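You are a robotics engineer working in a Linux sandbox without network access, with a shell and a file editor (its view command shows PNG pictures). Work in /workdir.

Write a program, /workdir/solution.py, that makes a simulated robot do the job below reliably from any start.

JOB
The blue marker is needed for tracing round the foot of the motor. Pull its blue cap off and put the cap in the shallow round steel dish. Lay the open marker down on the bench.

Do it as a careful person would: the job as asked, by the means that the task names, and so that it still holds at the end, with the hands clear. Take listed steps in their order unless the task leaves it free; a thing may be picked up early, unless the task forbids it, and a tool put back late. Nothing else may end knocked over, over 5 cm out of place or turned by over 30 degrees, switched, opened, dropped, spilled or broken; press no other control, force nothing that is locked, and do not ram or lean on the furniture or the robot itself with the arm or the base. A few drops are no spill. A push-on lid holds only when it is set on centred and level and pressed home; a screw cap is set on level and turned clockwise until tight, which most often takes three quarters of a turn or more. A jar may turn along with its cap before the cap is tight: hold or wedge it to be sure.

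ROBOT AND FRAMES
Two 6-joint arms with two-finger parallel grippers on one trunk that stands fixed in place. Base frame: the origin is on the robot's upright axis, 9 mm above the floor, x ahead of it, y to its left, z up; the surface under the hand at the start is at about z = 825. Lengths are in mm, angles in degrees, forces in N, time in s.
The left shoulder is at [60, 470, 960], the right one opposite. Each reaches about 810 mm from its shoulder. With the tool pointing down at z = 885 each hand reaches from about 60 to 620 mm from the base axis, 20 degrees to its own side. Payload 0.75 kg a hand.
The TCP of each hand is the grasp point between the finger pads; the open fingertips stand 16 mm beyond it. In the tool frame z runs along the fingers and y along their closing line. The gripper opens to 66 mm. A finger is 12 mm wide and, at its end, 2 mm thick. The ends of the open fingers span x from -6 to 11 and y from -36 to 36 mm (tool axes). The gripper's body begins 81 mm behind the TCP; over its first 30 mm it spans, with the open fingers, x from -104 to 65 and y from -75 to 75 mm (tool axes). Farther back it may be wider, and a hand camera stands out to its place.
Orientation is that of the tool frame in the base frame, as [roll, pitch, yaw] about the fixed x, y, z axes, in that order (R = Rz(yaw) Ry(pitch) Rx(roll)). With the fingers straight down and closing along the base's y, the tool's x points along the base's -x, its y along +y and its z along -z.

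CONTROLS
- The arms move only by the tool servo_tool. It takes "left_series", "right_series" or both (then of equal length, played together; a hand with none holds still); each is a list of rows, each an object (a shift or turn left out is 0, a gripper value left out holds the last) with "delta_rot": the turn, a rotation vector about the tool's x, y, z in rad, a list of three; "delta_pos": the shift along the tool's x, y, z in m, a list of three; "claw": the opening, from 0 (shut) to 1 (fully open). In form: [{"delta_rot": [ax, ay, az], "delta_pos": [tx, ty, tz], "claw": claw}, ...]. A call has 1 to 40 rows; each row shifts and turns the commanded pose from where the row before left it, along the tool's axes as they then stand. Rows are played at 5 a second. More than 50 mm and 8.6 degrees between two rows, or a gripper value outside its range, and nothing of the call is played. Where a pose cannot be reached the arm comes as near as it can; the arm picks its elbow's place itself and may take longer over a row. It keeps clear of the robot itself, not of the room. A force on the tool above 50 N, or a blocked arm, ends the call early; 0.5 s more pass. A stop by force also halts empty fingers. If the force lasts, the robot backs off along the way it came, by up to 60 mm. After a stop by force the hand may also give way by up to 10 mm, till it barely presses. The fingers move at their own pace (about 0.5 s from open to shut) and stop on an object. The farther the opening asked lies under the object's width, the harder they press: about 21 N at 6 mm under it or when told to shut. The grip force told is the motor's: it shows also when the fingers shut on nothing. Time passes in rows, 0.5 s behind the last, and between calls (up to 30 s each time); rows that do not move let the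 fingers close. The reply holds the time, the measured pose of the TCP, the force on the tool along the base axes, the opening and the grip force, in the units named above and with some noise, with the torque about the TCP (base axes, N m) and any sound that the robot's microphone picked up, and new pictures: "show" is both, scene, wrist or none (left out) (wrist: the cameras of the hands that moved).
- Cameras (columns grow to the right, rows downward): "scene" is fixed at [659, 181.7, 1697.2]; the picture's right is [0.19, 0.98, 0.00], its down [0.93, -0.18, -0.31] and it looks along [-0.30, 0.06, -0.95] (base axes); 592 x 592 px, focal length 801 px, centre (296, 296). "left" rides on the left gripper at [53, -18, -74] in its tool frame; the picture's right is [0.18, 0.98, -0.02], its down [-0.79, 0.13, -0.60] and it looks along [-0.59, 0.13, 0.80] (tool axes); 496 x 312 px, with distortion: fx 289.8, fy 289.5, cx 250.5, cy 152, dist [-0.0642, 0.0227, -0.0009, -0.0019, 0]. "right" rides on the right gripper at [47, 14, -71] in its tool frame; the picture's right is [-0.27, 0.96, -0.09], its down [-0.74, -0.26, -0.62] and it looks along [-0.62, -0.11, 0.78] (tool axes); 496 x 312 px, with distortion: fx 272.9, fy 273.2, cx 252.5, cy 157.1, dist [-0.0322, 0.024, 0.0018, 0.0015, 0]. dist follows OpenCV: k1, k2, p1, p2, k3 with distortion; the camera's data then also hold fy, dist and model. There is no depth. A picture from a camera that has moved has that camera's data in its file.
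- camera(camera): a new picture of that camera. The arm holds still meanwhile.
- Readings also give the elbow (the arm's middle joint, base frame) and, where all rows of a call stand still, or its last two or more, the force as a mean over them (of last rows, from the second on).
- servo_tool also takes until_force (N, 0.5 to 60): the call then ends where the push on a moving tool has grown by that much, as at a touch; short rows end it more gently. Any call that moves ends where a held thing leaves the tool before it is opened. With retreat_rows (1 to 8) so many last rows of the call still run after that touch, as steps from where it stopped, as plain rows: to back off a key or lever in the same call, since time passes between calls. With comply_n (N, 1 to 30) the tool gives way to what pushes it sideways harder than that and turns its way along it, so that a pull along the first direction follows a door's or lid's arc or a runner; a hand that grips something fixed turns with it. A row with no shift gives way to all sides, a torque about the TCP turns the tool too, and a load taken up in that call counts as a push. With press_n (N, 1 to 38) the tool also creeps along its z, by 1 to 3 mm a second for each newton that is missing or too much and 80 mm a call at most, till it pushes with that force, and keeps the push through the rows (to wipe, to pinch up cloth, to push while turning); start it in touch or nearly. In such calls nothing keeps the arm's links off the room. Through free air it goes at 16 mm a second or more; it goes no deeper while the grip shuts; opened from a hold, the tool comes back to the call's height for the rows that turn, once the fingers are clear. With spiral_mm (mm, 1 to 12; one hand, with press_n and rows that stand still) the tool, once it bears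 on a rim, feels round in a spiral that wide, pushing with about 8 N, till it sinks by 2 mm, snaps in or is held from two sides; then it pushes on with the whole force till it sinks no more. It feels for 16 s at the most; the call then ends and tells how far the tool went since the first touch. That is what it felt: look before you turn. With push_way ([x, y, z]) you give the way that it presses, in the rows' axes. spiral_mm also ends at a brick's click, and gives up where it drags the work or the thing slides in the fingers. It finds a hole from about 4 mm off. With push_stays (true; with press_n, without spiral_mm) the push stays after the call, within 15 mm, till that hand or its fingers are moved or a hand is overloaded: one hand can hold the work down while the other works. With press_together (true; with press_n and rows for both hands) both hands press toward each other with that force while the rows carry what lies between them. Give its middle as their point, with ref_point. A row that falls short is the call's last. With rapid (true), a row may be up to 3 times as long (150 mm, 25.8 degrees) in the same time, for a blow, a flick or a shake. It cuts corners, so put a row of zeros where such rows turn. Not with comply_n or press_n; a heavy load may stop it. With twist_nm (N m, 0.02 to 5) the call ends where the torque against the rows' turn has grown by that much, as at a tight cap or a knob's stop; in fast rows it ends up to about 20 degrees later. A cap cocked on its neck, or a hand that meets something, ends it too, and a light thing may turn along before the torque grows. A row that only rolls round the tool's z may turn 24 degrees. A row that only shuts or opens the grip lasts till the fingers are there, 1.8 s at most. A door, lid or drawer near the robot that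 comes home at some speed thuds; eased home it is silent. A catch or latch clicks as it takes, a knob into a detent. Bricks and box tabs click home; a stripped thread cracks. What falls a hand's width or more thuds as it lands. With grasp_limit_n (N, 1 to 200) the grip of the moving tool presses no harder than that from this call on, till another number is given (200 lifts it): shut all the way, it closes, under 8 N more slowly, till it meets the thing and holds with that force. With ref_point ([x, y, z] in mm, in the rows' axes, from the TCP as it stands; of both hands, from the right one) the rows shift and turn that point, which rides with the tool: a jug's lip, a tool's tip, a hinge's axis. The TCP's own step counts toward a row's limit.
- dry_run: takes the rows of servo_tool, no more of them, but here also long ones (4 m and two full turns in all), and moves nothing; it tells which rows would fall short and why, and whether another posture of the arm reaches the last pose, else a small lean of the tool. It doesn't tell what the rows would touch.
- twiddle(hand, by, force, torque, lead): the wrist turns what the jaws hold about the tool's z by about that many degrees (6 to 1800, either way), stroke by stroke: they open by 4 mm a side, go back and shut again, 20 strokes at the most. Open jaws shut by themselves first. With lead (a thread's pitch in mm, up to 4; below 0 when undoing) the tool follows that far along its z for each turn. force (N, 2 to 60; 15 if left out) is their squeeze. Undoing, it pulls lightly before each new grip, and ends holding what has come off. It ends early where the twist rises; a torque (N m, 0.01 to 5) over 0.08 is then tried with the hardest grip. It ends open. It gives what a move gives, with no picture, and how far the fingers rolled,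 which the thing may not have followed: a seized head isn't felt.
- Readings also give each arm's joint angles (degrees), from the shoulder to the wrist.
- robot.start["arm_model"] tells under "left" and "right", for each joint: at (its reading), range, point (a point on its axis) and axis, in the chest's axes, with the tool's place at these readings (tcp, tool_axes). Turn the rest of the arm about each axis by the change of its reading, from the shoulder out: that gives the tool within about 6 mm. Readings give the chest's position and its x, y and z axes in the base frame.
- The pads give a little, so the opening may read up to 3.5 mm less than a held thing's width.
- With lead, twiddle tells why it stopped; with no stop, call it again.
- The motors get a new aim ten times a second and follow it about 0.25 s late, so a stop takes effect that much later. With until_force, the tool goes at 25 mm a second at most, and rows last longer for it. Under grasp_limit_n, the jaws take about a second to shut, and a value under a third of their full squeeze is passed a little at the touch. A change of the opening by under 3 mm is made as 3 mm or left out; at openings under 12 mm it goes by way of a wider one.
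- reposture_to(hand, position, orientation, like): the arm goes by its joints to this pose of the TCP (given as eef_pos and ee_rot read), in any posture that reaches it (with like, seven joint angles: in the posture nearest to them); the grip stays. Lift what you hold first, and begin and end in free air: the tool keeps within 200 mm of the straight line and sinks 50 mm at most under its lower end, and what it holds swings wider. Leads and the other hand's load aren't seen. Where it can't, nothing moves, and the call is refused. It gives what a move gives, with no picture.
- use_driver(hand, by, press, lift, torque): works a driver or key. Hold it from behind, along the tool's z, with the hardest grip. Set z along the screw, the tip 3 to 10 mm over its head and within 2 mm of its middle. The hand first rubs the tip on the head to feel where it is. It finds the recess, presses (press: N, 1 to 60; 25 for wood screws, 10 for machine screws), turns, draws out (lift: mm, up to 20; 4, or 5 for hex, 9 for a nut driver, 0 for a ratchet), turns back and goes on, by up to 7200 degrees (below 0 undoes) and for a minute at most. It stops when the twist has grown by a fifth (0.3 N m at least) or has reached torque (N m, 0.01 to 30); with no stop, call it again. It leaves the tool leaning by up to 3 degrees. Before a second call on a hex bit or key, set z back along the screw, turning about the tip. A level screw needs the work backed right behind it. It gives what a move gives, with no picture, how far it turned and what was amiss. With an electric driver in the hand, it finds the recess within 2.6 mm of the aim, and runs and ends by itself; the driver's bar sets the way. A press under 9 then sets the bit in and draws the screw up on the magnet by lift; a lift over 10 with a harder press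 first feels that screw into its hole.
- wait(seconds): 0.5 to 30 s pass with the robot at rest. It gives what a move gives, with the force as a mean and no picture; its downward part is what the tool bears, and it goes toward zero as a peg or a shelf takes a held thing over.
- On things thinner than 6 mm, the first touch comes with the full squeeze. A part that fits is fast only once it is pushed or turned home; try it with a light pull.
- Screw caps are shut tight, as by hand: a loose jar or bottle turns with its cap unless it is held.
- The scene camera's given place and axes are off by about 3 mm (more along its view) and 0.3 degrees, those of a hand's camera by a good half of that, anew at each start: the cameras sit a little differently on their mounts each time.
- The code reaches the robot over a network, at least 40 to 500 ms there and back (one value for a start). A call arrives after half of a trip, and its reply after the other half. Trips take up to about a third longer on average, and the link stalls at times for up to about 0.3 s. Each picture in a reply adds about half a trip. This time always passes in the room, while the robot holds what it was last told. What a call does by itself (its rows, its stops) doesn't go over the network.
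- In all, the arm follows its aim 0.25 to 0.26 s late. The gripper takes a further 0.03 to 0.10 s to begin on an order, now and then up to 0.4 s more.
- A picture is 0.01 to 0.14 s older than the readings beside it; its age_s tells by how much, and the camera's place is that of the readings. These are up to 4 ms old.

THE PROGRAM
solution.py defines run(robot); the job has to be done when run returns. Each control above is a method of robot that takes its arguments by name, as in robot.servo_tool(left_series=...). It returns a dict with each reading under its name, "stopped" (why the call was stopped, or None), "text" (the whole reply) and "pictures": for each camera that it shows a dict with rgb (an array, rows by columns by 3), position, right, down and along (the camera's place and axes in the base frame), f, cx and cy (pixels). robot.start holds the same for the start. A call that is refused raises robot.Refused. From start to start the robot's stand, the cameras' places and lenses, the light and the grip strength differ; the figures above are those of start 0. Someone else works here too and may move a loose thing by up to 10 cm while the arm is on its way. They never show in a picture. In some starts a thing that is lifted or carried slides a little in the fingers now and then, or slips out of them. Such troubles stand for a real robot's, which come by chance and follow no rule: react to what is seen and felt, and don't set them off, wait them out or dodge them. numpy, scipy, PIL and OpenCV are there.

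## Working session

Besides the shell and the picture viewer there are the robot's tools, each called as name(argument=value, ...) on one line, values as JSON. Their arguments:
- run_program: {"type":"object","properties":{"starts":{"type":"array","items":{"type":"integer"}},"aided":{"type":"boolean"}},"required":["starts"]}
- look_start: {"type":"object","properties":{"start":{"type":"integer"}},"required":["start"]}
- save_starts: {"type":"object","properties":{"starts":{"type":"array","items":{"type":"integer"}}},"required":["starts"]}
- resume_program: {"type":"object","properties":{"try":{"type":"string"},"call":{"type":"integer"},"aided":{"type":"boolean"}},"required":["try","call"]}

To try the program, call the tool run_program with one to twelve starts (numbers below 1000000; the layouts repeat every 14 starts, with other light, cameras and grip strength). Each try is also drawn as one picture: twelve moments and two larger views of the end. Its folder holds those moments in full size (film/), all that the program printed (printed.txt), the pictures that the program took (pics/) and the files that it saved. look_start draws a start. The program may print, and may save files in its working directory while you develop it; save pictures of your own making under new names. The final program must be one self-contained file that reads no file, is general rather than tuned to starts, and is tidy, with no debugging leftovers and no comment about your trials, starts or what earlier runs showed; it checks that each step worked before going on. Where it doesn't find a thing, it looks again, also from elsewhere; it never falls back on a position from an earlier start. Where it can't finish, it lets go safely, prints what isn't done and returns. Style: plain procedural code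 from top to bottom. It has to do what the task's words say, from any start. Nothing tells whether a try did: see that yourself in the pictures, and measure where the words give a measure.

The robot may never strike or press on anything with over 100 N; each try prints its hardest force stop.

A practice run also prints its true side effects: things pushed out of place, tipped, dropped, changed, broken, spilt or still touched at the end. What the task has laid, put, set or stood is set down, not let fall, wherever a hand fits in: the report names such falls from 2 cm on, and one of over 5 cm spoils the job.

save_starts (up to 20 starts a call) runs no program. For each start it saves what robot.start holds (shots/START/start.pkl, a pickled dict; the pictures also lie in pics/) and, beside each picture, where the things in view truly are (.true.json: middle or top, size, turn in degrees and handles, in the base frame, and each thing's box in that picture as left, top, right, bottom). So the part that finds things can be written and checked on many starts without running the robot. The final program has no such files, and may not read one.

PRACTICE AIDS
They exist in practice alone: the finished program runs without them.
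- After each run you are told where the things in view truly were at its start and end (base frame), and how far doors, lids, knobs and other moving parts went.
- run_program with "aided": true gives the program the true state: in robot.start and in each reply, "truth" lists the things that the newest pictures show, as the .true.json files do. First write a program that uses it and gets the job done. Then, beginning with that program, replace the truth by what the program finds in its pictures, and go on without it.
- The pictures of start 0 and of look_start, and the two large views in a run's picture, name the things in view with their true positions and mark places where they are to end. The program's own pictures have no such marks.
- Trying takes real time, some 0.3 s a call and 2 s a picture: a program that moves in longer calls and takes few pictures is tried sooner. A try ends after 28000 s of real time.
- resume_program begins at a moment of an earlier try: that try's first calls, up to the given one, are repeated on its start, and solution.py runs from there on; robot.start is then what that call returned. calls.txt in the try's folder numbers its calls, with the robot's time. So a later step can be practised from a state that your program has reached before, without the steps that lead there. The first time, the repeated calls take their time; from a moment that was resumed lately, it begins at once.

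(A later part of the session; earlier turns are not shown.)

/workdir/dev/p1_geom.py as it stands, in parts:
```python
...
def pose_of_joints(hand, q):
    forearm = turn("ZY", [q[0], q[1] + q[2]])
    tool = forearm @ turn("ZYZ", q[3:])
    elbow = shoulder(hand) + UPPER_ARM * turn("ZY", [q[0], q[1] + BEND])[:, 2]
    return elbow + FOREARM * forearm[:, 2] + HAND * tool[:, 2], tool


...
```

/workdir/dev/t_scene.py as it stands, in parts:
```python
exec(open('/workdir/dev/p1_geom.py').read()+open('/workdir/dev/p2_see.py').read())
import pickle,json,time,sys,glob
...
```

```bash
cd /workdir && ls runs/008_start2 runs/008_start2/pics && cat runs/008_start2/calls.txt | cut -c1-150 && tail -45 runs/008_start2/dbg.txt | cut -c1-260
```

```text
runs/008_start2:
calls.txt
dbg.txt
film
film.png
fit004.png
fit006.png
fit009.png
fit011.png
fit013.png
fit015.png
fit017.png
fit019.png
fit022.png
fit024.png
fit026.png
fit028.png
fit030.png
fit032.png
log.pkl
pics
printed.txt
solution.py

runs/008_start2/pics:
000_left.json
000_left.png
000_right.json
000_right.png
000_scene.json
000_scene.png
002_scene.json
002_scene.png
004_right.json
004_right.png
007_right.json
007_right.png
011_right.json
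011_right.png
013_right.json
013_right.png
015_right.json
015_right.png
018_right.json
018_right.png
020_right.json
020_right.png
023_right.json
023_right.png
027_right.json
027_right.png
028_scene.json
028_scene.png
029_left.json
029_left.png
031_left.json
031_left.png
034_left.json
034_left.png
036_left.json
036_left.png
038_left.json
038_left.png
039_scene.json
039_scene.png
042_left.json
042_left.png
043_scene.json
043_scene.png
047_left.json
047_left.png
048_scene.json
048_scene.png
1 3.5 s servo_tool
2 3.7 s camera
3 7.9 s servo_tool
4 8.2 s camera
5 10.6 s servo_tool
6 10.8 s camera
7 13.9 s servo_tool
8 16.1 s servo_tool
9 16.4 s camera
10 18.4 s servo_tool
11 18.7 s camera
12 20.7 s servo_tool
13 20.9 s camera
14 22.9 s servo_tool
15 23.2 s camera
16 24.9 s servo_tool
17 25.2 s camera
18 28.0 s servo_tool
19 28.3 s camera
20 30.7 s servo_tool
21 35.6 s servo_tool
22 35.9 s camera
23 36.4 s camera
24 36.8 s camera
25 40.0 s servo_tool
26 40.2 s camera
27 42.2 s servo_tool
28 42.5 s camera
29 44.3 s servo_tool
30 44.5 s camera
31 46.5 s servo_tool
32 46.8 s camera
33 47.2 s camera
34 48.9 s servo_tool
35 50.9 s servo_tool
36 51.1 s camera
37 51.5 s camera
38 54.1 s servo_tool
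39 56.9 s servo_tool
40 57.1 s camera
41 57.5 s camera
42 61.0 s servo_tool
43 65.4 s servo_tool
[array([ -33.4,   19.3,  107.8, -107.9,   29.5,   35.6]), array([ 41.6,  31.7,  99.4, 140.5,  29.7, -78.4])]
  truth [('marker', [461.0, -16.0, 931.0], 173.0, 88), ('er cap', [506.0, -2.0, 933.0], 172.0, 88)]
  fit#22 r marker [464.6   0.7 915.1] moved [-1.8  4.1 -4.6] head 23.7 dip -5.4 share 0.79 tool [22.7 -5.7 10.4] [-61.  -6.  79.]
  truth [('marker', [460.0, -17.0, 931.0], 171.0, 88), ('er cap', [506.0, -3.0, 932.0], 170.0, 88)]
  truth [('marker', [460.0, -17.0, 931.0], 171.0, 88), ('er cap', [506.0, -3.0, 932.0], 170.0, 88)]
  fit#24 l marker [474.6 -33.9 926.5] moved [ 10.  -34.6  11.4] head 14.1 dip 0.5 share 0.95 tool [ 47.8 -14.  117. ] [-98.  -6.  18.]
  truth [('marker', [460.0, -17.0, 931.0], 172.0, 88), ('er cap', [506.0, -2.0, 932.0], 171.0, 88)]
#25 t40 l [504.5   7.9 942. ] err [-3.1 -0.7 -3.7] lag [-0.3  0.7 -0.8  0.5 -0.1 -0.3] F [-14  12   3] op 50.00 
  truth [('marker', [460.0, -17.0, 931.0], 172.0, 88), ('er cap', [506.0, -2.0, 932.0], 171.0, 88)]
  fit#26 l marker [472.7 -28.2 924.5] moved [-1.9  5.8 -1.9] head 19.0 dip 4.2 share 0.77 tool [38.8  1.2 27.5] [-100.   -3.   -3.]
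  truth [('marker', [460.0, -17.0, 931.0], 172.0, 88), ('er cap', [506.0, -2.0, 932.0], 171.0, 88)]
#27 t42 l [515.6 -11.3 928.8] err [-1.4 -2.6 -0.4] lag [-0.1  0.5 -0.4 -0.5 -0.2  1.1] F [-12  13   6] op 50.00 
  truth [('marker', [460.0, -17.0, 931.0], 172.0, 88), ('er cap', [506.0, -2.0, 932.0], 171.0, 88)]
  fit#28 l marker [472.8 -25.8 926.2] moved [0.1 2.3 1.6] head 19.3 dip 4.0 share 0.71 tool [42.7  0.2 -6. ] [-100.    0.    8.]
  truth [('marker', [460.0, -17.0, 931.0], 172.0, 88), ('er cap', [506.0, -2.0, 932.0], 171.0, 88)]
#29 t44 l [515.6  -8.7 930.3] err [-2.5 -2.6 -7.2] lag [ 0.2 -1.8  0.6 -0.5  0.   0.6] F [ 12 -12  -8] op 50.00 
  truth [('marker', [460.0, -17.0, 931.0], 172.0, 88), ('er cap', [506.0, -2.0, 932.0], 171.0, 88)]
  fit#30 l marker [473.9 -25.4 927.3] moved [1.1 0.4 1.2] head 18.2 dip 2.9 share 0.80 tool [40.9 -6.8 -5.9] [-99.   1.  11.]
  truth [('marker', [458.0, -15.0, 929.0], 171.0, 87), ('er cap', [504.0, -1.0, 932.0], 170.0, 87)]
opening left 0 10.40 22.90 [511.7 -12.5 928.7] None
  truth [('marker', [458.0, -15.0, 929.0], 171.0, 87), ('er cap', [504.0, -1.0, 932.0], 170.0, 87)]
  fit#32 l marker [472.1 -23.8 924.7] moved [-0.7  2.1 -1.4] head 15.4 dip 1.9 share 0.64 tool [41.   2.3 -5. ] [-99.  -0.  15.]
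  truth [('marker', [458.0, -15.0, 929.0], 171.0, 87), ('er cap', [504.0, -1.0, 932.0], 171.0, 87)]
  truth [('marker', [456.0, -19.0, 930.0], 170.0, 87), ('er cap', [502.0, -6.0, 933.0], 169.0, 87)]
#34 t49 r [471.6 -15.5 928.7] err [ 2.4 -2.8  0.9] lag [ 0.4 -1.6  0.4  0.1  0.2 -0.3] F [16 12 -9] op 14.40 
#34 t49 l [516.4 -10.9 929. ] err [-6.9 -6.5  0.2] lag [ 0.8  0.5 -0.4 -0.4  0.2  0.9] F [-17  11   4] op 10.40 
  truth [('marker', [454.0, -22.0, 930.0], 167.0, 87), ('er cap', [501.0, -9.0, 933.0], 167.0, 87)]
#35 t51 r [466.9 -17.2 928.8] err [ 5.9 -3.7  1.4] lag [ 0.7 -1.8  0.9  0.5  0.7 -0.3] F [ 17  14 -10] op 14.40 
#35 t51 l [521.1  -9.2 929.4] err [-13.2 -11.1   0.4] lag [ 1.3  0.6 -0.8  0.7 -0.3  0.3] F [-17   7   7] op 10.40 
  truth [('marker', [454.0, -22.0, 930.0], 167.0, 87), ('er cap', [501.0, -9.0, 933.0], 167.0, 86)]
  truth [('marker', [454.0, -22.0, 930.0], 167.0, 87), ('er cap', [501.0, -9.0, 933.0], 167.0, 86)]
  truth [('marker', [454.0, -27.0, 931.0], 171.0, 86), ('er cap', [501.0, -14.0, 935.0], 171.0, 86)]
#38 t54 r [462.3 -19.  929. ] err [ 9.9 -6.9  2.2] lag [ 1.  -1.7  0.9 -0.6  0.6  0.5] F [23 15 -7] op 14.40 
#38 t54 l [525.8  -7.6 929.7] err [-17.9 -18.3   1.3] lag [ 2.   0.3 -0.   0.1 -1.  -0.1] F [-13   0   6] op 10.40 
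  truth [('marker', [451.0, -30.0, 933.0], 175.0, 86), ('er cap', [498.0, -18.0, 936.0], 174.0, 86)]
#39 t57 r [457.6 -20.7 929.1] err [11.9 -8.3  3.1] lag [ 1.2 -1.7  0.9 -0.8  0.5  0.5] F [24 19 -8] op 14.40 
#39 t57 l [530.5  -5.9 930.1] err [-25.4 -23.1   2. ] lag [ 2.7  0.7 -0.6  0.6 -0.9 -0.5] F [-19   3   6] op 10.30 
  truth [('marker', [451.0, -30.0, 933.0], 175.0, 86), ('er cap', [498.0, -18.0, 936.0], 174.0, 86)]
  truth [('marker', [451.0, -30.0, 933.0], 175.0, 86), ('er cap', [498.0, -18.0, 936.0], 174.0, 86)]
  truth [('marker', [447.0, -36.0, 933.0], 173.0, 87), ('er cap', [493.0, -25.0, 936.0], 173.0, 87)]
#42 t61 r [448.2 -24.3 929.4] err [ 16.3 -11.4   3.1] lag [ 1.6 -1.7  1.  -1.3  1.1  0.1] F [28 18 -9] op 14.40 
#42 t61 l [539.9  -2.6 930.8] err [-39.7 -33.9   0.9] lag [ 4.   0.7 -0.8 -0.5 -1.4  0.6] F [-33   6   6] op 10.30 
  truth [('marker', [441.0, -43.0, 934.0], -175.0, 87), ('er cap', [488.0, -33.0, 936.0], -176.0, 87)]
#43 t65 r [438.9 -27.8 929.7] err [ 20.3 -15.6   3.3] lag [ 2.3 -1.7  0.8 -1.5  0.3 -0. ] F [30 15 -9] op 14.60 
#43 t65 l [549.4   0.7 931.5] err [-52.3 -45.2   0.5] lag [ 5.4  0.8 -0.9  0.  -1.6 -0.2] F [-37   5   6] op 10.10 
```

```bash
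cd /workdir && cat dev/mont.py; python3 - <<'E'
import cv2, numpy as np
d='runs/008_start2/pics/'
ims=[cv2.resize(cv2.imread(d+f),None,fx=1.6,fy=1.6,interpolation=cv2.INTER_CUBIC) for f in ['029_left.png','031_left.png','038_left.png','047_left.png']]
cv2.imwrite('view/a.png',np.vstack([np.hstack(ims[:2]),np.hstack(ims[2:])]))
E
```

```text
import sys,glob
from PIL import Image, ImageDraw
out=sys.argv[1];cols=int(sys.argv[2]);fs=sys.argv[3:]
ims=[Image.open(f).convert('RGB') for f in fs]
w=max(i.size[0] for i in ims)
rows=[ims[i:i+cols] for i in range(0,len(ims),cols)]
H=[max(i.size[1] for i in r) for r in rows]
im=Image.new('RGB',(w*cols,sum(H)))
for k,(a,f) in enumerate(zip(ims,fs)):
    ImageDraw.Draw(a).text((5,5),f.replace('runs/','').replace('pics/',''),fill=(255,255,0))
    im.paste(a,((k%cols)*w,sum(H[:k//cols])))
im.save(out)
```

View /workdir/view/a.png

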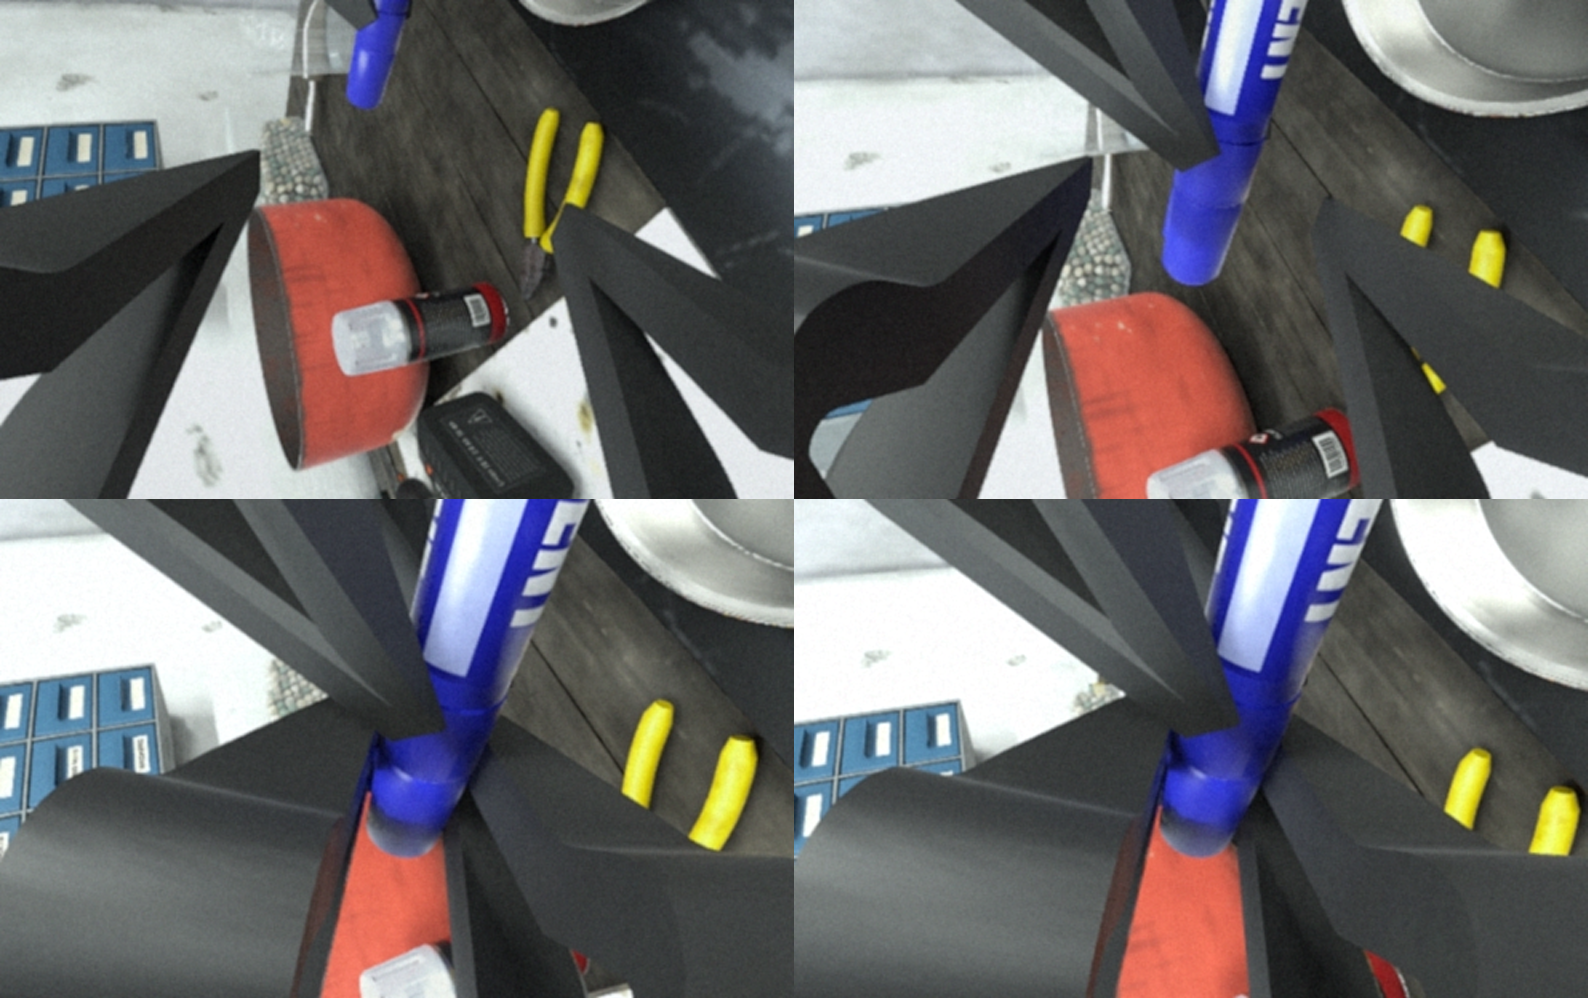

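```bash
cd /workdir && ls shots/0 shots/0/pics && python3 dev/mont.py view/a.png 3 shots/0/pics/000_scene.png shots/2/pics/000_scene.png shots/3/pics/000_scene.png shots/4/pics/000_scene.png shots/9/pics/000_scene.png shots/11/pics/000_scene.png; python3 - <<'E'
import json
for s in (0,2,3,4,6,9,11):
    t=json.load(open(f'shots/{s}/pics/000_scene.true.json'))
    t=t if isinstance(t,list) else t.get('things',t)
    print(s,[(x['name'][:14],x.get('centre',x.get('top')),x.get('size')) for x in t])
E
```

```text
shots/0:
pics
start.pkl

shots/0/pics:
000_left.json
000_left.png
000_left.true.json
000_right.json
000_right.png
000_right.true.json
000_scene.json
000_scene.png
000_scene.true.json
0 [('blue marker', [594.0, 347.0, 815.0], [16.0, 16.0, 118.0]), ('steel parts di', [385.0, 389.0, 844.0], [150.0, 146.0, 38.0]), ('yellow pliers', [587.0, 421.0, 814.0], [139.0, 37.0, 14.0]), ('pliers handle', [581.0, 394.0, 814.0], None), ('measuring jug', [665.0, 30.0, 877.0], [181.0, 125.0, 141.0]), ('spray can cap', [675.0, 407.0, 920.0], [52.0, 49.0, 43.0]), ('spray button', [675.0, 407.0, 925.0], None), ('thin drill bit', [591.0, 606.0, 826.0], [3.0, 3.0, 59.0]), ('wide-head scre', [583.0, 641.0, 828.0], [10.0, 9.0, 23.0]), ('cutting oil ca', [675.0, 407.0, 861.0], [51.0, 51.0, 109.0]), ('marker cap', [643.0, 351.0, 815.0], [17.0, 17.0, 37.0])]
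2 [('blue marker', [620.0, -40.0, 790.0], [16.0, 16.0, 115.0]), ('steel parts di', [433.0, -61.0, 819.0], [150.0, 146.0, 39.0]), ('pliers handle', [600.0, 4.0, 789.0], None), ('yellow pliers', [601.0, 29.0, 789.0], [129.0, 34.0, 13.0]), ('marker cap', [666.0, -27.0, 790.0], [17.0, 17.0, 36.0]), ('measuring jug', [723.0, -292.0, 854.0], [157.0, 109.0, 144.0]), ('thin drill bit', [573.0, 207.0, 801.0], [3.0, 3.0, 57.0]), ('wide-head scre', [559.0, 240.0, 803.0], [10.0, 9.0, 22.0]), ('spray can cap', [715.0, 51.0, 892.0], [50.0, 48.0, 42.0])]
3 [('blue marker', [685.0, 274.0, 919.0], [18.0, 18.0, 131.0]), ('steel parts di', [470.0, 249.0, 954.0], [162.0, 157.0, 48.0]), ('yellow pliers', [664.0, 353.0, 918.0], [150.0, 40.0, 15.0]), ('pliers handle', [663.0, 324.0, 918.0], None)]
4 [('blue marker', [754.0, 368.0, 900.0], [18.0, 18.0, 128.0]), ('steel parts di', [528.0, 384.0, 932.0], [146.0, 142.0, 43.0]), ('yellow pliers', [737.0, 446.0, 899.0], [147.0, 39.0, 15.0]), ('pliers handle', [735.0, 418.0, 899.0], None)]
6 [('blue marker', [635.0, 132.0, 902.0], [18.0, 18.0, 128.0]), ('steel parts di', [411.0, 131.0, 936.0], [168.0, 164.0, 46.0]), ('yellow pliers', [616.0, 210.0, 901.0], [143.0, 38.0, 14.0]), ('pliers handle', [615.0, 182.0, 901.0], None), ('measuring jug', [671.0, -168.0, 970.0], [197.0, 137.0, 154.0]), ('thin drill bit', [593.0, 411.0, 914.0], [3.0, 3.0, 64.0]), ('spray can cap', [714.0, 209.0, 1016.0], [56.0, 53.0, 47.0]), ('spray button', [714.0, 209.0, 1022.0], None), ('cutting oil ca', [714.0, 209.0, 953.0], [56.0, 56.0, 118.0]), ('marker cap', [688.0, 144.0, 902.0], [19.0, 19.0, 41.0])]
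9 [('blue marker', [752.0, -392.0, 896.0], [18.0, 18.0, 129.0]), ('motor cord', [737.0, 412.0, 915.0], None), ('steel parts di', [539.0, -397.0, 928.0], [149.0, 145.0, 44.0])]
11 [('blue marker', [634.0, 186.0, 911.0], [18.0, 18.0, 130.0]), ('steel parts di', [407.0, 202.0, 943.0], [163.0, 158.0, 43.0]), ('yellow pliers', [622.0, 266.0, 910.0], [150.0, 40.0, 15.0]), ('pliers handle', [617.0, 238.0, 910.0], None), ('thin drill bit', [613.0, 470.0, 924.0], [3.0, 3.0, 65.0]), ('spray can cap', [729.0, 259.0, 1027.0], [57.0, 54.0, 47.0]), ('spray button', [729.0, 259.0, 1033.0], None), ('marker cap', [688.0, 194.0, 912.0], [19.0, 19.0, 41.0]), ('cutting oil ca', [729.0, 259.0, 963.0], [56.0, 56.0, 119.0]), ('slim screw', [678.0, 519.0, 924.0], [6.0, 6.0, 25.0]), ('drill battery', [762.0, 397.0, 962.0], [47.0, 78.0, 120.0]), ('short screw', [613.0, 621.0, 925.0], [10.0, 8.0, 19.0])]
```

View /workdir/view/a.png

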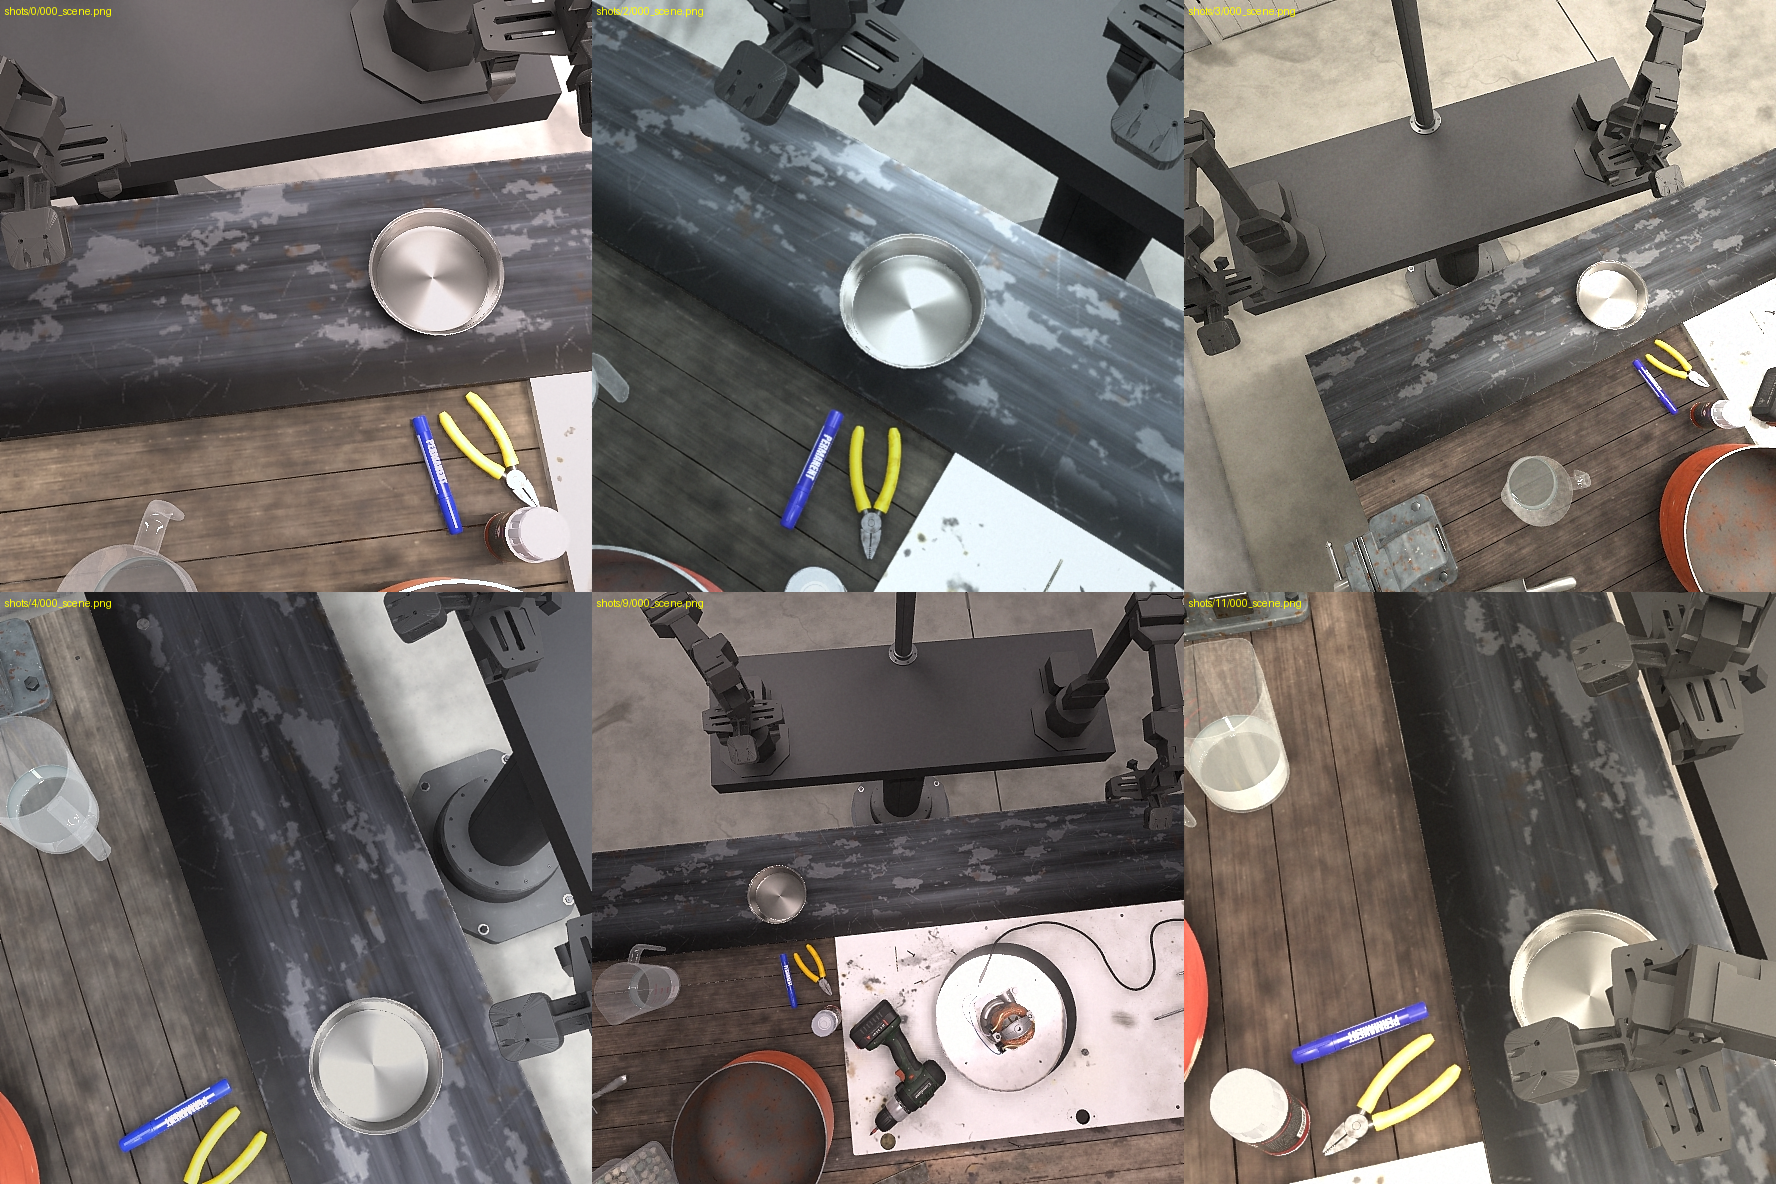

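```bash
cd /workdir && head -50 runs/008_start2/dbg.txt | grep -v truth | cut -c1-200; grep truth runs/008_start2/dbg.txt | head -3; cd runs/008_start2; python3 ../../dev/mont.py ../../view/a.png 3 fit004.png fit006.png fit009.png fit011.png fit013.png fit015.png fit017.png fit019.png fit022.png; python3 - <<'E'
import pickle
L=pickle.load(open('log.pkl','rb'))
print(L['replies'][13]['text'])
E
```

```text
#1 t4 l [ 270.   400.  1028.7] err [-3.7 -0.6  1.2] lag [-1.  -0.4  0.   1.4 -0.  -1.1] F [10 -4  8] op 65.90 
#1 t4 r [ 270.  -400.  1028.7] err [-5.4 -0.6  2.2] lag [ 0.4 -0.2  0.2 -0.6  0.3  0.3] F [11  6  6] op 65.90 
#3 t8 r [ 509.4 -124.8 1008.7] err [-1.6 -0.1 -1.7] lag [ 0.3  1.2 -1.7  0.1  0.8 -0.3] F [-22 -18  -9] op 65.90 
look [627.6 -37.  794.1] [632.6 -38.3 794.1] 121.14 (np.float64(1.0), np.float64(0.818615242882381))
  fit#4 r marker [632.6 -38.3 794.1] moved [ 5.1 -1.3  0. ] head 14.9 dip 1.8 share 1.00 tool [-91.9  -6.6 244.8] [-90. -38.  21.]
#5 t11 r [ 544.9 -100.1  924.1] err [ 2.4  4.8 -0.4] lag [-0.1 -0.2  0.8  0.1 -1.   0. ] F [-25 -19  -4] op 65.90 
look [626.9 -38.3 787.7] [632.  -34.9 788.1] 122.09 (np.float64(0.9382716049382716), np.float64(0.8005413816199349))
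  fit#6 r marker [632.  -34.9 788.1] moved [5.1 3.4 0.4] head 14.6 dip 3.3 share 1.00 tool [-64.2  -3.8 158.4] [-90. -39.  19.]
plan left 16.00 3.00 12.00 0.43 0.00 cost 5116.72 room 22.45 35.69
plan right 38.00 9.00 12.00 0.53 0.00 cost 18.79 room 10.99 0.02
plan right 38.00 9.00 12.00 0.53 0.00 cost 18.79 room 10.99 0.02
#7 t14 r [599.7 -47.7 886.8] err [0.9 0.7 2.5] lag [ 0.1  0.3  1.2  0.2 -1.1 -0.1] F [4 2 5] op 65.90 
#8 t16 r [628.6 -39.9 841.8] err [-3.6  0.3 -0.1] lag [-0.3  0.6 -0.2  0.6 -0.5 -0.8] F [-29 -21   1] op 65.90 
  fit#9 r marker [636.6 -27.8 781.3] moved [ 9.7 10.5 -6.4] head 14.2 dip 5.0 share 0.87 tool [24.  -4.  57.7] [-85. -20.  49.]
plan right 36.00 12.00 12.00 0.47 0.00 cost 27.44 room 7.35 0.85
#10 t18 r [630.9 -31.7 811.9] err [ 1.2  0.7 -1.1] lag [-0.1 -0.   1.7  0.  -1.2 -0.1] F [2 2 5] op 35.90 
  fit#11 r marker [640.6 -26.7 785.4] moved [4.  1.1 4.1] head 15.4 dip 3.1 share 0.80 tool [ 9.2 -4.9 25.1] [-80. -19.  57.]
plan right 42.00 9.00 12.00 0.50 0.00 cost 33.24 room 5.82 0.57
#12 t21 r [637.8 -29.6 796.1] err [0.6 3.1 9.1] lag [ 0.   0.8  1.4 -0.4 -1.   0.1] F [-3 -4 12] op 35.90 
  fit#13 r marker [639.9 -27.1 787.7] moved [-0.7 -0.4  2.4] head 15.3 dip 3.0 share 0.80 tool [11.5 -3.8 12.7] [-74. -21.  64.]
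#14 t23 r [637.8 -29.6 790.1] err [ 3.9  2.3 14.1] lag [-0.1  0.9  0.9 -0.3 -1.2  0.2] F [-28 -21  13] op 23.80 
  fit#15 r marker [641.2 -26.5 786.7] moved [0.6 0.1 1.3] head 14.9 dip 2.7 share 0.80 tool [12.6 -1.7 12. ] [-73. -22.  65.]
opening right 0 14.40 23.10 [642.3 -28.  804. ] None
  fit#17 r marker [635.4 -32.8 785.8] moved [-10.   -7.9  -9.5] head 26.4 dip -2.3 share 0.81 tool [18.7 -3.7  6.2] [-66.  -4.  75.]
#18 t28 r [642.3 -28.  864. ] err [ -4.   -2.2 -18.6] lag [-0.1 -2.1 -0.8  0.2 -0.1 -0.3] F [-2  0 -9] op 14.40 
  fit#19 r marker [631.4 -34.8 827.7] moved [-9.7 -7.5 -9. ] head 26.6 dip -3.3 share 0.87 tool [18.1 -3.4  6.6] [-67.  -3.  74.]
#20 t31 r [594.  -41.1 924. ] err [-1.9  0.4 -7.6] lag [-0.1 -2.1  0.8  0.6 -0.9 -0.8] F [22 17 -4] op 14.40 
#21 t36 r [479.2 -11.2 933. ] err [-0.5 -3.4 -2.9] lag [ 0.1 -1.8  0.3  0.2  0.2 -0.1] F [13 10 -7] op 14.40 
#21 t36 l [472.1  92.2 960.1] err [-2.9 -4.2  2.1] lag [-0.2  0.8 -0.4 -0.8  0.1  1.1] F [-11   9   4] op 65.90 
  truth [('marker', [620.0, -40.0, 790.0], 106.0, 90)]
  truth [('marker', [620.0, -40.0, 790.0], 106.0, 90)]
  truth [('marker', [620.0, -40.0, 790.0], 106.0, 90), ('er cap', [666.0, -27.0, 790.0], 106.0, 90)]
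time: 22.9
left_eef_pos: [266.2, 399.4, 1030.0]
left_ee_rot: [-178.5, 16.3, 160.2]
left_force: [9.9, -4.8, 6.0]
left_moment: [0.15, 0.39, 0.03]
left_opening: 65.9
left_gripper_force: 0.0
left_joint angles: [16.7, -38.0, 0.0, 130.2, 2.5, 71.7, -3.9]
left_elbow: [-72.0, 510.1, 1233.0]
right_eef_pos: [641.7, -27.3, 804.2]
right_ee_rot: [167.6, 45.7, -160.9]
right_force: [-27.8, -20.6, 12.6]
right_moment: [-0.31, 0.16, -0.07]
right_opening: 23.8
right_gripper_force: 0.0
right_joint angles: [37.5, 65.8, 0.0, 41.3, -2.3, 26.0, 14.8]
right_elbow: [296.2, -288.1, 1029.0]
right joints allow a turn about the tool's z of: [160.0, -190.0]
chest position: [-0.3, 0.1, 960.0]
chest axes: [[1.0, 0.0, 0.0003], [0.0, 1.0, 0.0001], [-0.0003, -0.0001, 1.0]]
```

View /workdir/view/a.png

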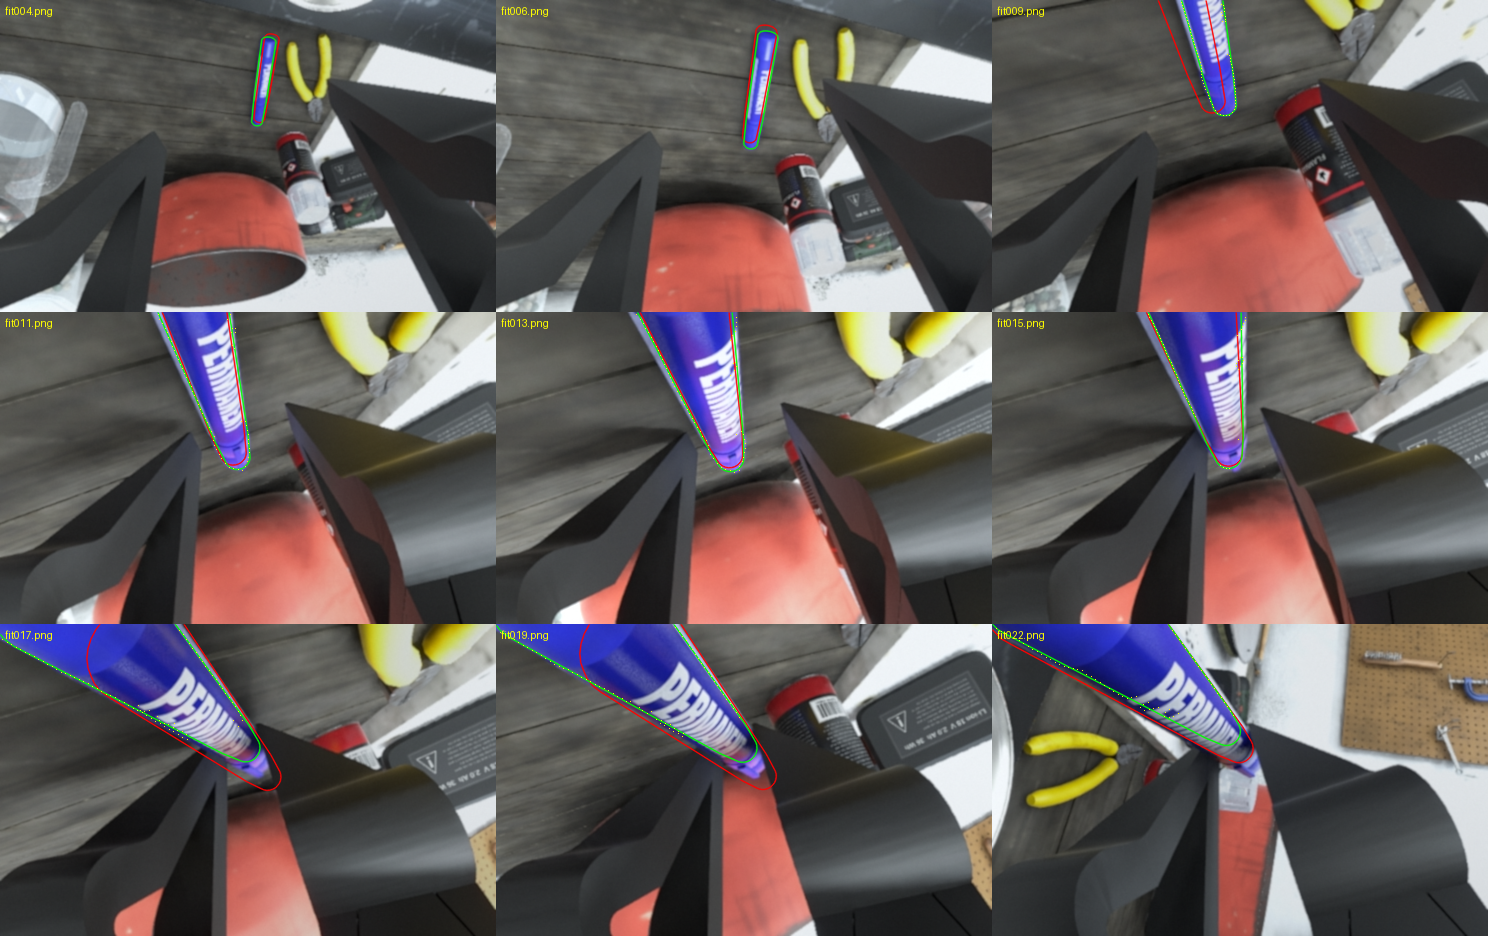

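```bash
cd /workdir && cat > dev/stiff.py <<'E'
import pickle,sys,glob,numpy as np
exec(open('/workdir/dev/p1_geom.py').read())
np.set_printoptions(precision=2,suppress=True,linewidth=200)
rows=[]
for f in sys.argv[1:]:
    L=pickle.load(open(f+'/log.pkl','rb'))
    byt={r['time']:r for r in L['replies'] if 'left_force' in r}
    for m in L['moves']:
        if not m['whole']: break
        r=byt[m['t']];h=m['hand'];q=m['q']
        p,R=pose_of_joints(h,q);J=[]
        for k in range(6):
            p2,R2=pose_of_joints(h,q+np.eye(6)[k]*.01)
            J.append(np.r_[(p2-p)/1000,Rotation.from_matrix(R2@R.T).as_rotvec()]/np.radians(.01))
        tau=-np.array(J)@np.r_[r[h+'_force'],r[h+'_moment']]
        rows.append((m['cmd']-q,tau,q,m['way'],m['free'],m['short']))
lag=np.array([r[0] for r in rows]);tau=np.array([r[1] for r in rows]);Q=np.array([r[2] for r in rows]);W=np.array([r[3] for r in rows]);F=np.array([r[4] for r in rows])
import matplotlib;matplotlib.use('Agg');import matplotlib.pyplot as plt
fig,ax=plt.subplots(2,4,figsize=(15,7));ax=ax.ravel()
for k in range(6):
    ax[k].scatter(lag[:,k],tau[:,k],c=W[:,k],s=10+15*F,cmap='coolwarm');ax[k].grid();print(k,np.polyfit(lag[:,k],tau[:,k],1))
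reach=305*np.sin(np.radians(Q[:,1]+11))+300*np.sin(np.radians(Q[:,1]+Q[:,2]))
for k in (1,2): ax[5+k].scatter(reach,lag[:,k],c=W[:,k],s=10+25*F,cmap='coolwarm');ax[5+k].grid()
plt.tight_layout();plt.savefig('/workdir/view/a.png',dpi=80)
E
ls runs/*/log.pkl; python3 dev/stiff.py runs/005_start5 runs/007_start2 runs/008_start2
```

```text
runs/003_start1/log.pkl
runs/004_start1/log.pkl
runs/004_start4/log.pkl
runs/005_start5/log.pkl
runs/007_start2/log.pkl
runs/008_start2/log.pklTraceback (most recent call last):
  File "/workdir/dev/stiff.py", line 7, in <module>
    byt={r['time']:r for r in L['replies'] if 'left_force' in r}
                              ~^^^^^^^^^^^
TypeError: list indices must be integers or slices, not str
```

```bash
cd /workdir && python3 dev/stiff.py runs/007_start2 runs/008_start2; grep -h TEXT runs/00[57]*/dbg.txt | cut -c1-400 | sort | uniq -c | head
```

```text
      9   TEXT ['taken']Traceback (most recent call last):
  File "/workdir/dev/stiff.py", line 18, in <module>
    import matplotlib;matplotlib.use('Agg');import matplotlib.pyplot as plt
    ^^^^^^^^^^^^^^^^^
ModuleNotFoundError: No module named 'matplotlib'
```

View /workdir/view/a.png

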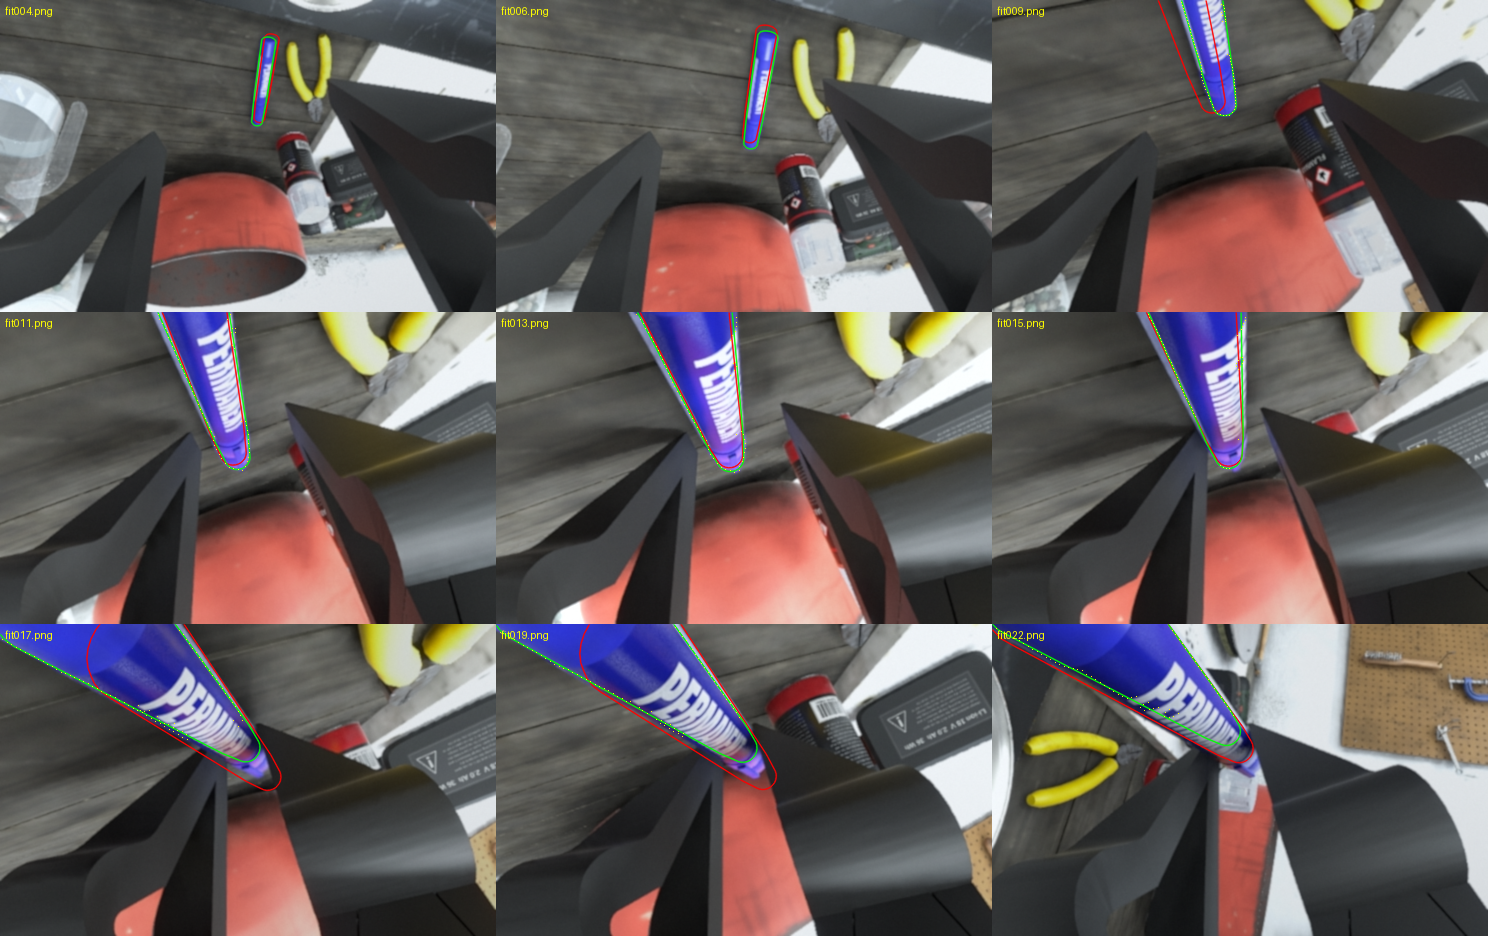

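```bash
cd /workdir && python3 - <<'E'
s=open('dev/stiff.py').read()
s=s[:s.index('import matplotlib')]+'''
reach=305*np.sin(np.radians(Q[:,1]+11))+300*np.sin(np.radians(Q[:,1]+Q[:,2]))
for k in range(6):
    A=np.c_[tau[:,k],np.ones(len(Q)),reach/500-1]
    c=np.linalg.lstsq(A,lag[:,k],rcond=None)[0]
    print(k,'lag per Nm, const, reach',c,'resid',(A@c-lag[:,k]).std().round(2))
for i in range(len(Q)): print(int(reach[i]),lag[i,1:3],tau[i,1:3],W[i,1:3],int(F[i]),rows[i][5][1:3])
'''
open('dev/stiff.py','w').write(s)
E
python3 dev/stiff.py runs/008_start2 | head -28;  python3 dev/stiff.py runs/007_start2 | head -22
```

```text
0 lag per Nm, const, reach [ 0.33 -0.16  0.19] resid 0.3
1 lag per Nm, const, reach [ 0.23 -0.23  0.57] resid 0.72
2 lag per Nm, const, reach [0.19 0.32 1.89] resid 0.53
3 lag per Nm, const, reach [ 0.85  0.2  -0.4 ] resid 0.48
4 lag per Nm, const, reach [ 0.06 -0.3  -1.39] resid 0.6
5 lag per Nm, const, reach [0.08 0.03 0.01] resid 0.54
161 [-0.41  0.  ] [0.46 4.43] [-1.  1.] 1 [ 1.59 -0.9 ]
160 [-0.24  0.18] [0.69 4.73] [-1.  1.] 1 [ 1.76 -0.72]
512 [ 1.19 -1.68] [-3.22 -7.49] [ 1. -1.] 1 [ 0.33 -0.87]
560 [-0.15  0.79] [-4.1  -7.96] [ 1. -1.] 1 [-1.22  2.13]
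559 [0.26 1.19] [3.59 2.84] [1. 1.] 1 [-0.07  0.55]
585 [ 0.55 -0.22] [-3.52 -6.99] [ 1. -1.] 1 [ 0.26 -0.17]
585 [-0.05  1.66] [3.82 2.55] [1. 1.] 1 [-0.5   0.72]
582 [0.81 1.42] [7.29 3.42] [1. 1.] 0 [0.66 0.05]
583 [0.9  0.94] [ 3.5  -2.63] [ 1.   -0.49] 0 [0.75 0.62]
583 [-2.14 -0.77] [-6.37 -3.94] [-1. -1.] 1 [-1.02 -0.72]
537 [-2.15  0.8 ] [-1.54  4.4 ] [-1.  1.] 1 [-0.42 -0.46]
432 [-1.75  0.32] [-3.97  1.14] [-1.  1.] 1 [ 0.23 -0.66]
393 [ 0.82 -0.38] [ 2.25 -2.18] [ 1. -1.] 1 [-0.01  0.45]
477 [ 0.67 -0.85] [ 1.6  -3.07] [ 1. -1.] 1 [-0.16 -0.28]
489 [ 0.54 -0.44] [ 3.14 -1.71] [ 1. -1.] 1 [-0.19  0.29]
488 [-1.8   0.57] [-4.31  0.78] [-1.  1.] 1 [-0.69  0.14]
426 [-1.63  0.44] [-4.58  1.81] [-1.  1.] 0 [ 0.21 -0.15]
490 [ 0.53 -0.39] [ 2.31 -2.77] [ 1. -1.] 0 [0.02 0.15]
423 [-1.77  0.94] [-5.27  1.86] [-1.  1.] 0 [0.07 0.35]
491 [ 0.64 -0.76] [ 3.57 -1.46] [ 1. -1.] 0 [ 0.13 -0.22]
418 [-1.75  0.88] [-4.    3.69] [-1.  1.] 0 [0.1  0.29]
496 [ 0.29 -0.04] [3.26 0.08] [ 1. -1.] 0 [-0.23  0.5 ]
0 lag per Nm, const, reach [ 0.04 -0.04  0.32] resid 0.33
1 lag per Nm, const, reach [-0.06  0.05  0.34] resid 0.48
2 lag per Nm, const, reach [0.17 0.65 2.11] resid 1.04
3 lag per Nm, const, reach [ 1.32 -0.28 -1.24] resid 0.41
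4 lag per Nm, const, reach [-0.09 -0.61 -1.54] resid 0.64
5 lag per Nm, const, reach [-2.53  0.17  0.83] resid 0.42
161 [-0.41  0.  ] [0.46 4.43] [-1.  1.] 1 [ 1.59 -0.9 ]
160 [-0.24  0.18] [0.69 4.73] [-1.  1.] 1 [ 1.76 -0.72]
512 [ 1.22 -1.63] [-3.2  -7.49] [ 1. -1.] 1 [ 0.36 -0.83]
560 [-0.11  0.7 ] [-4.21 -8.06] [ 1. -1.] 1 [-1.19  2.01]
559 [0.4 0.9] [4.03 3.5 ] [1. 1.] 1 [0.04 0.25]
587 [ 0.65 -0.64] [-3.51 -6.92] [ 1. -1.] 1 [ 0.26 -0.57]
583 [-0.16  1.52] [3.35 2.33] [1. 1.] 1 [-0.71  0.81]
599 [-0.24  3.65] [5.07 1.93] [ 1. -1.] 0 [ 9.   -5.12]
600 [-0.38 -0.08] [2.56 2.81] [ 1. -1.] 0 [ 9.42 -8.85]
598 [-0.49  0.59] [-2.27 -3.14] [-1. -1.] 1 [ 0.64 -8.19]
```

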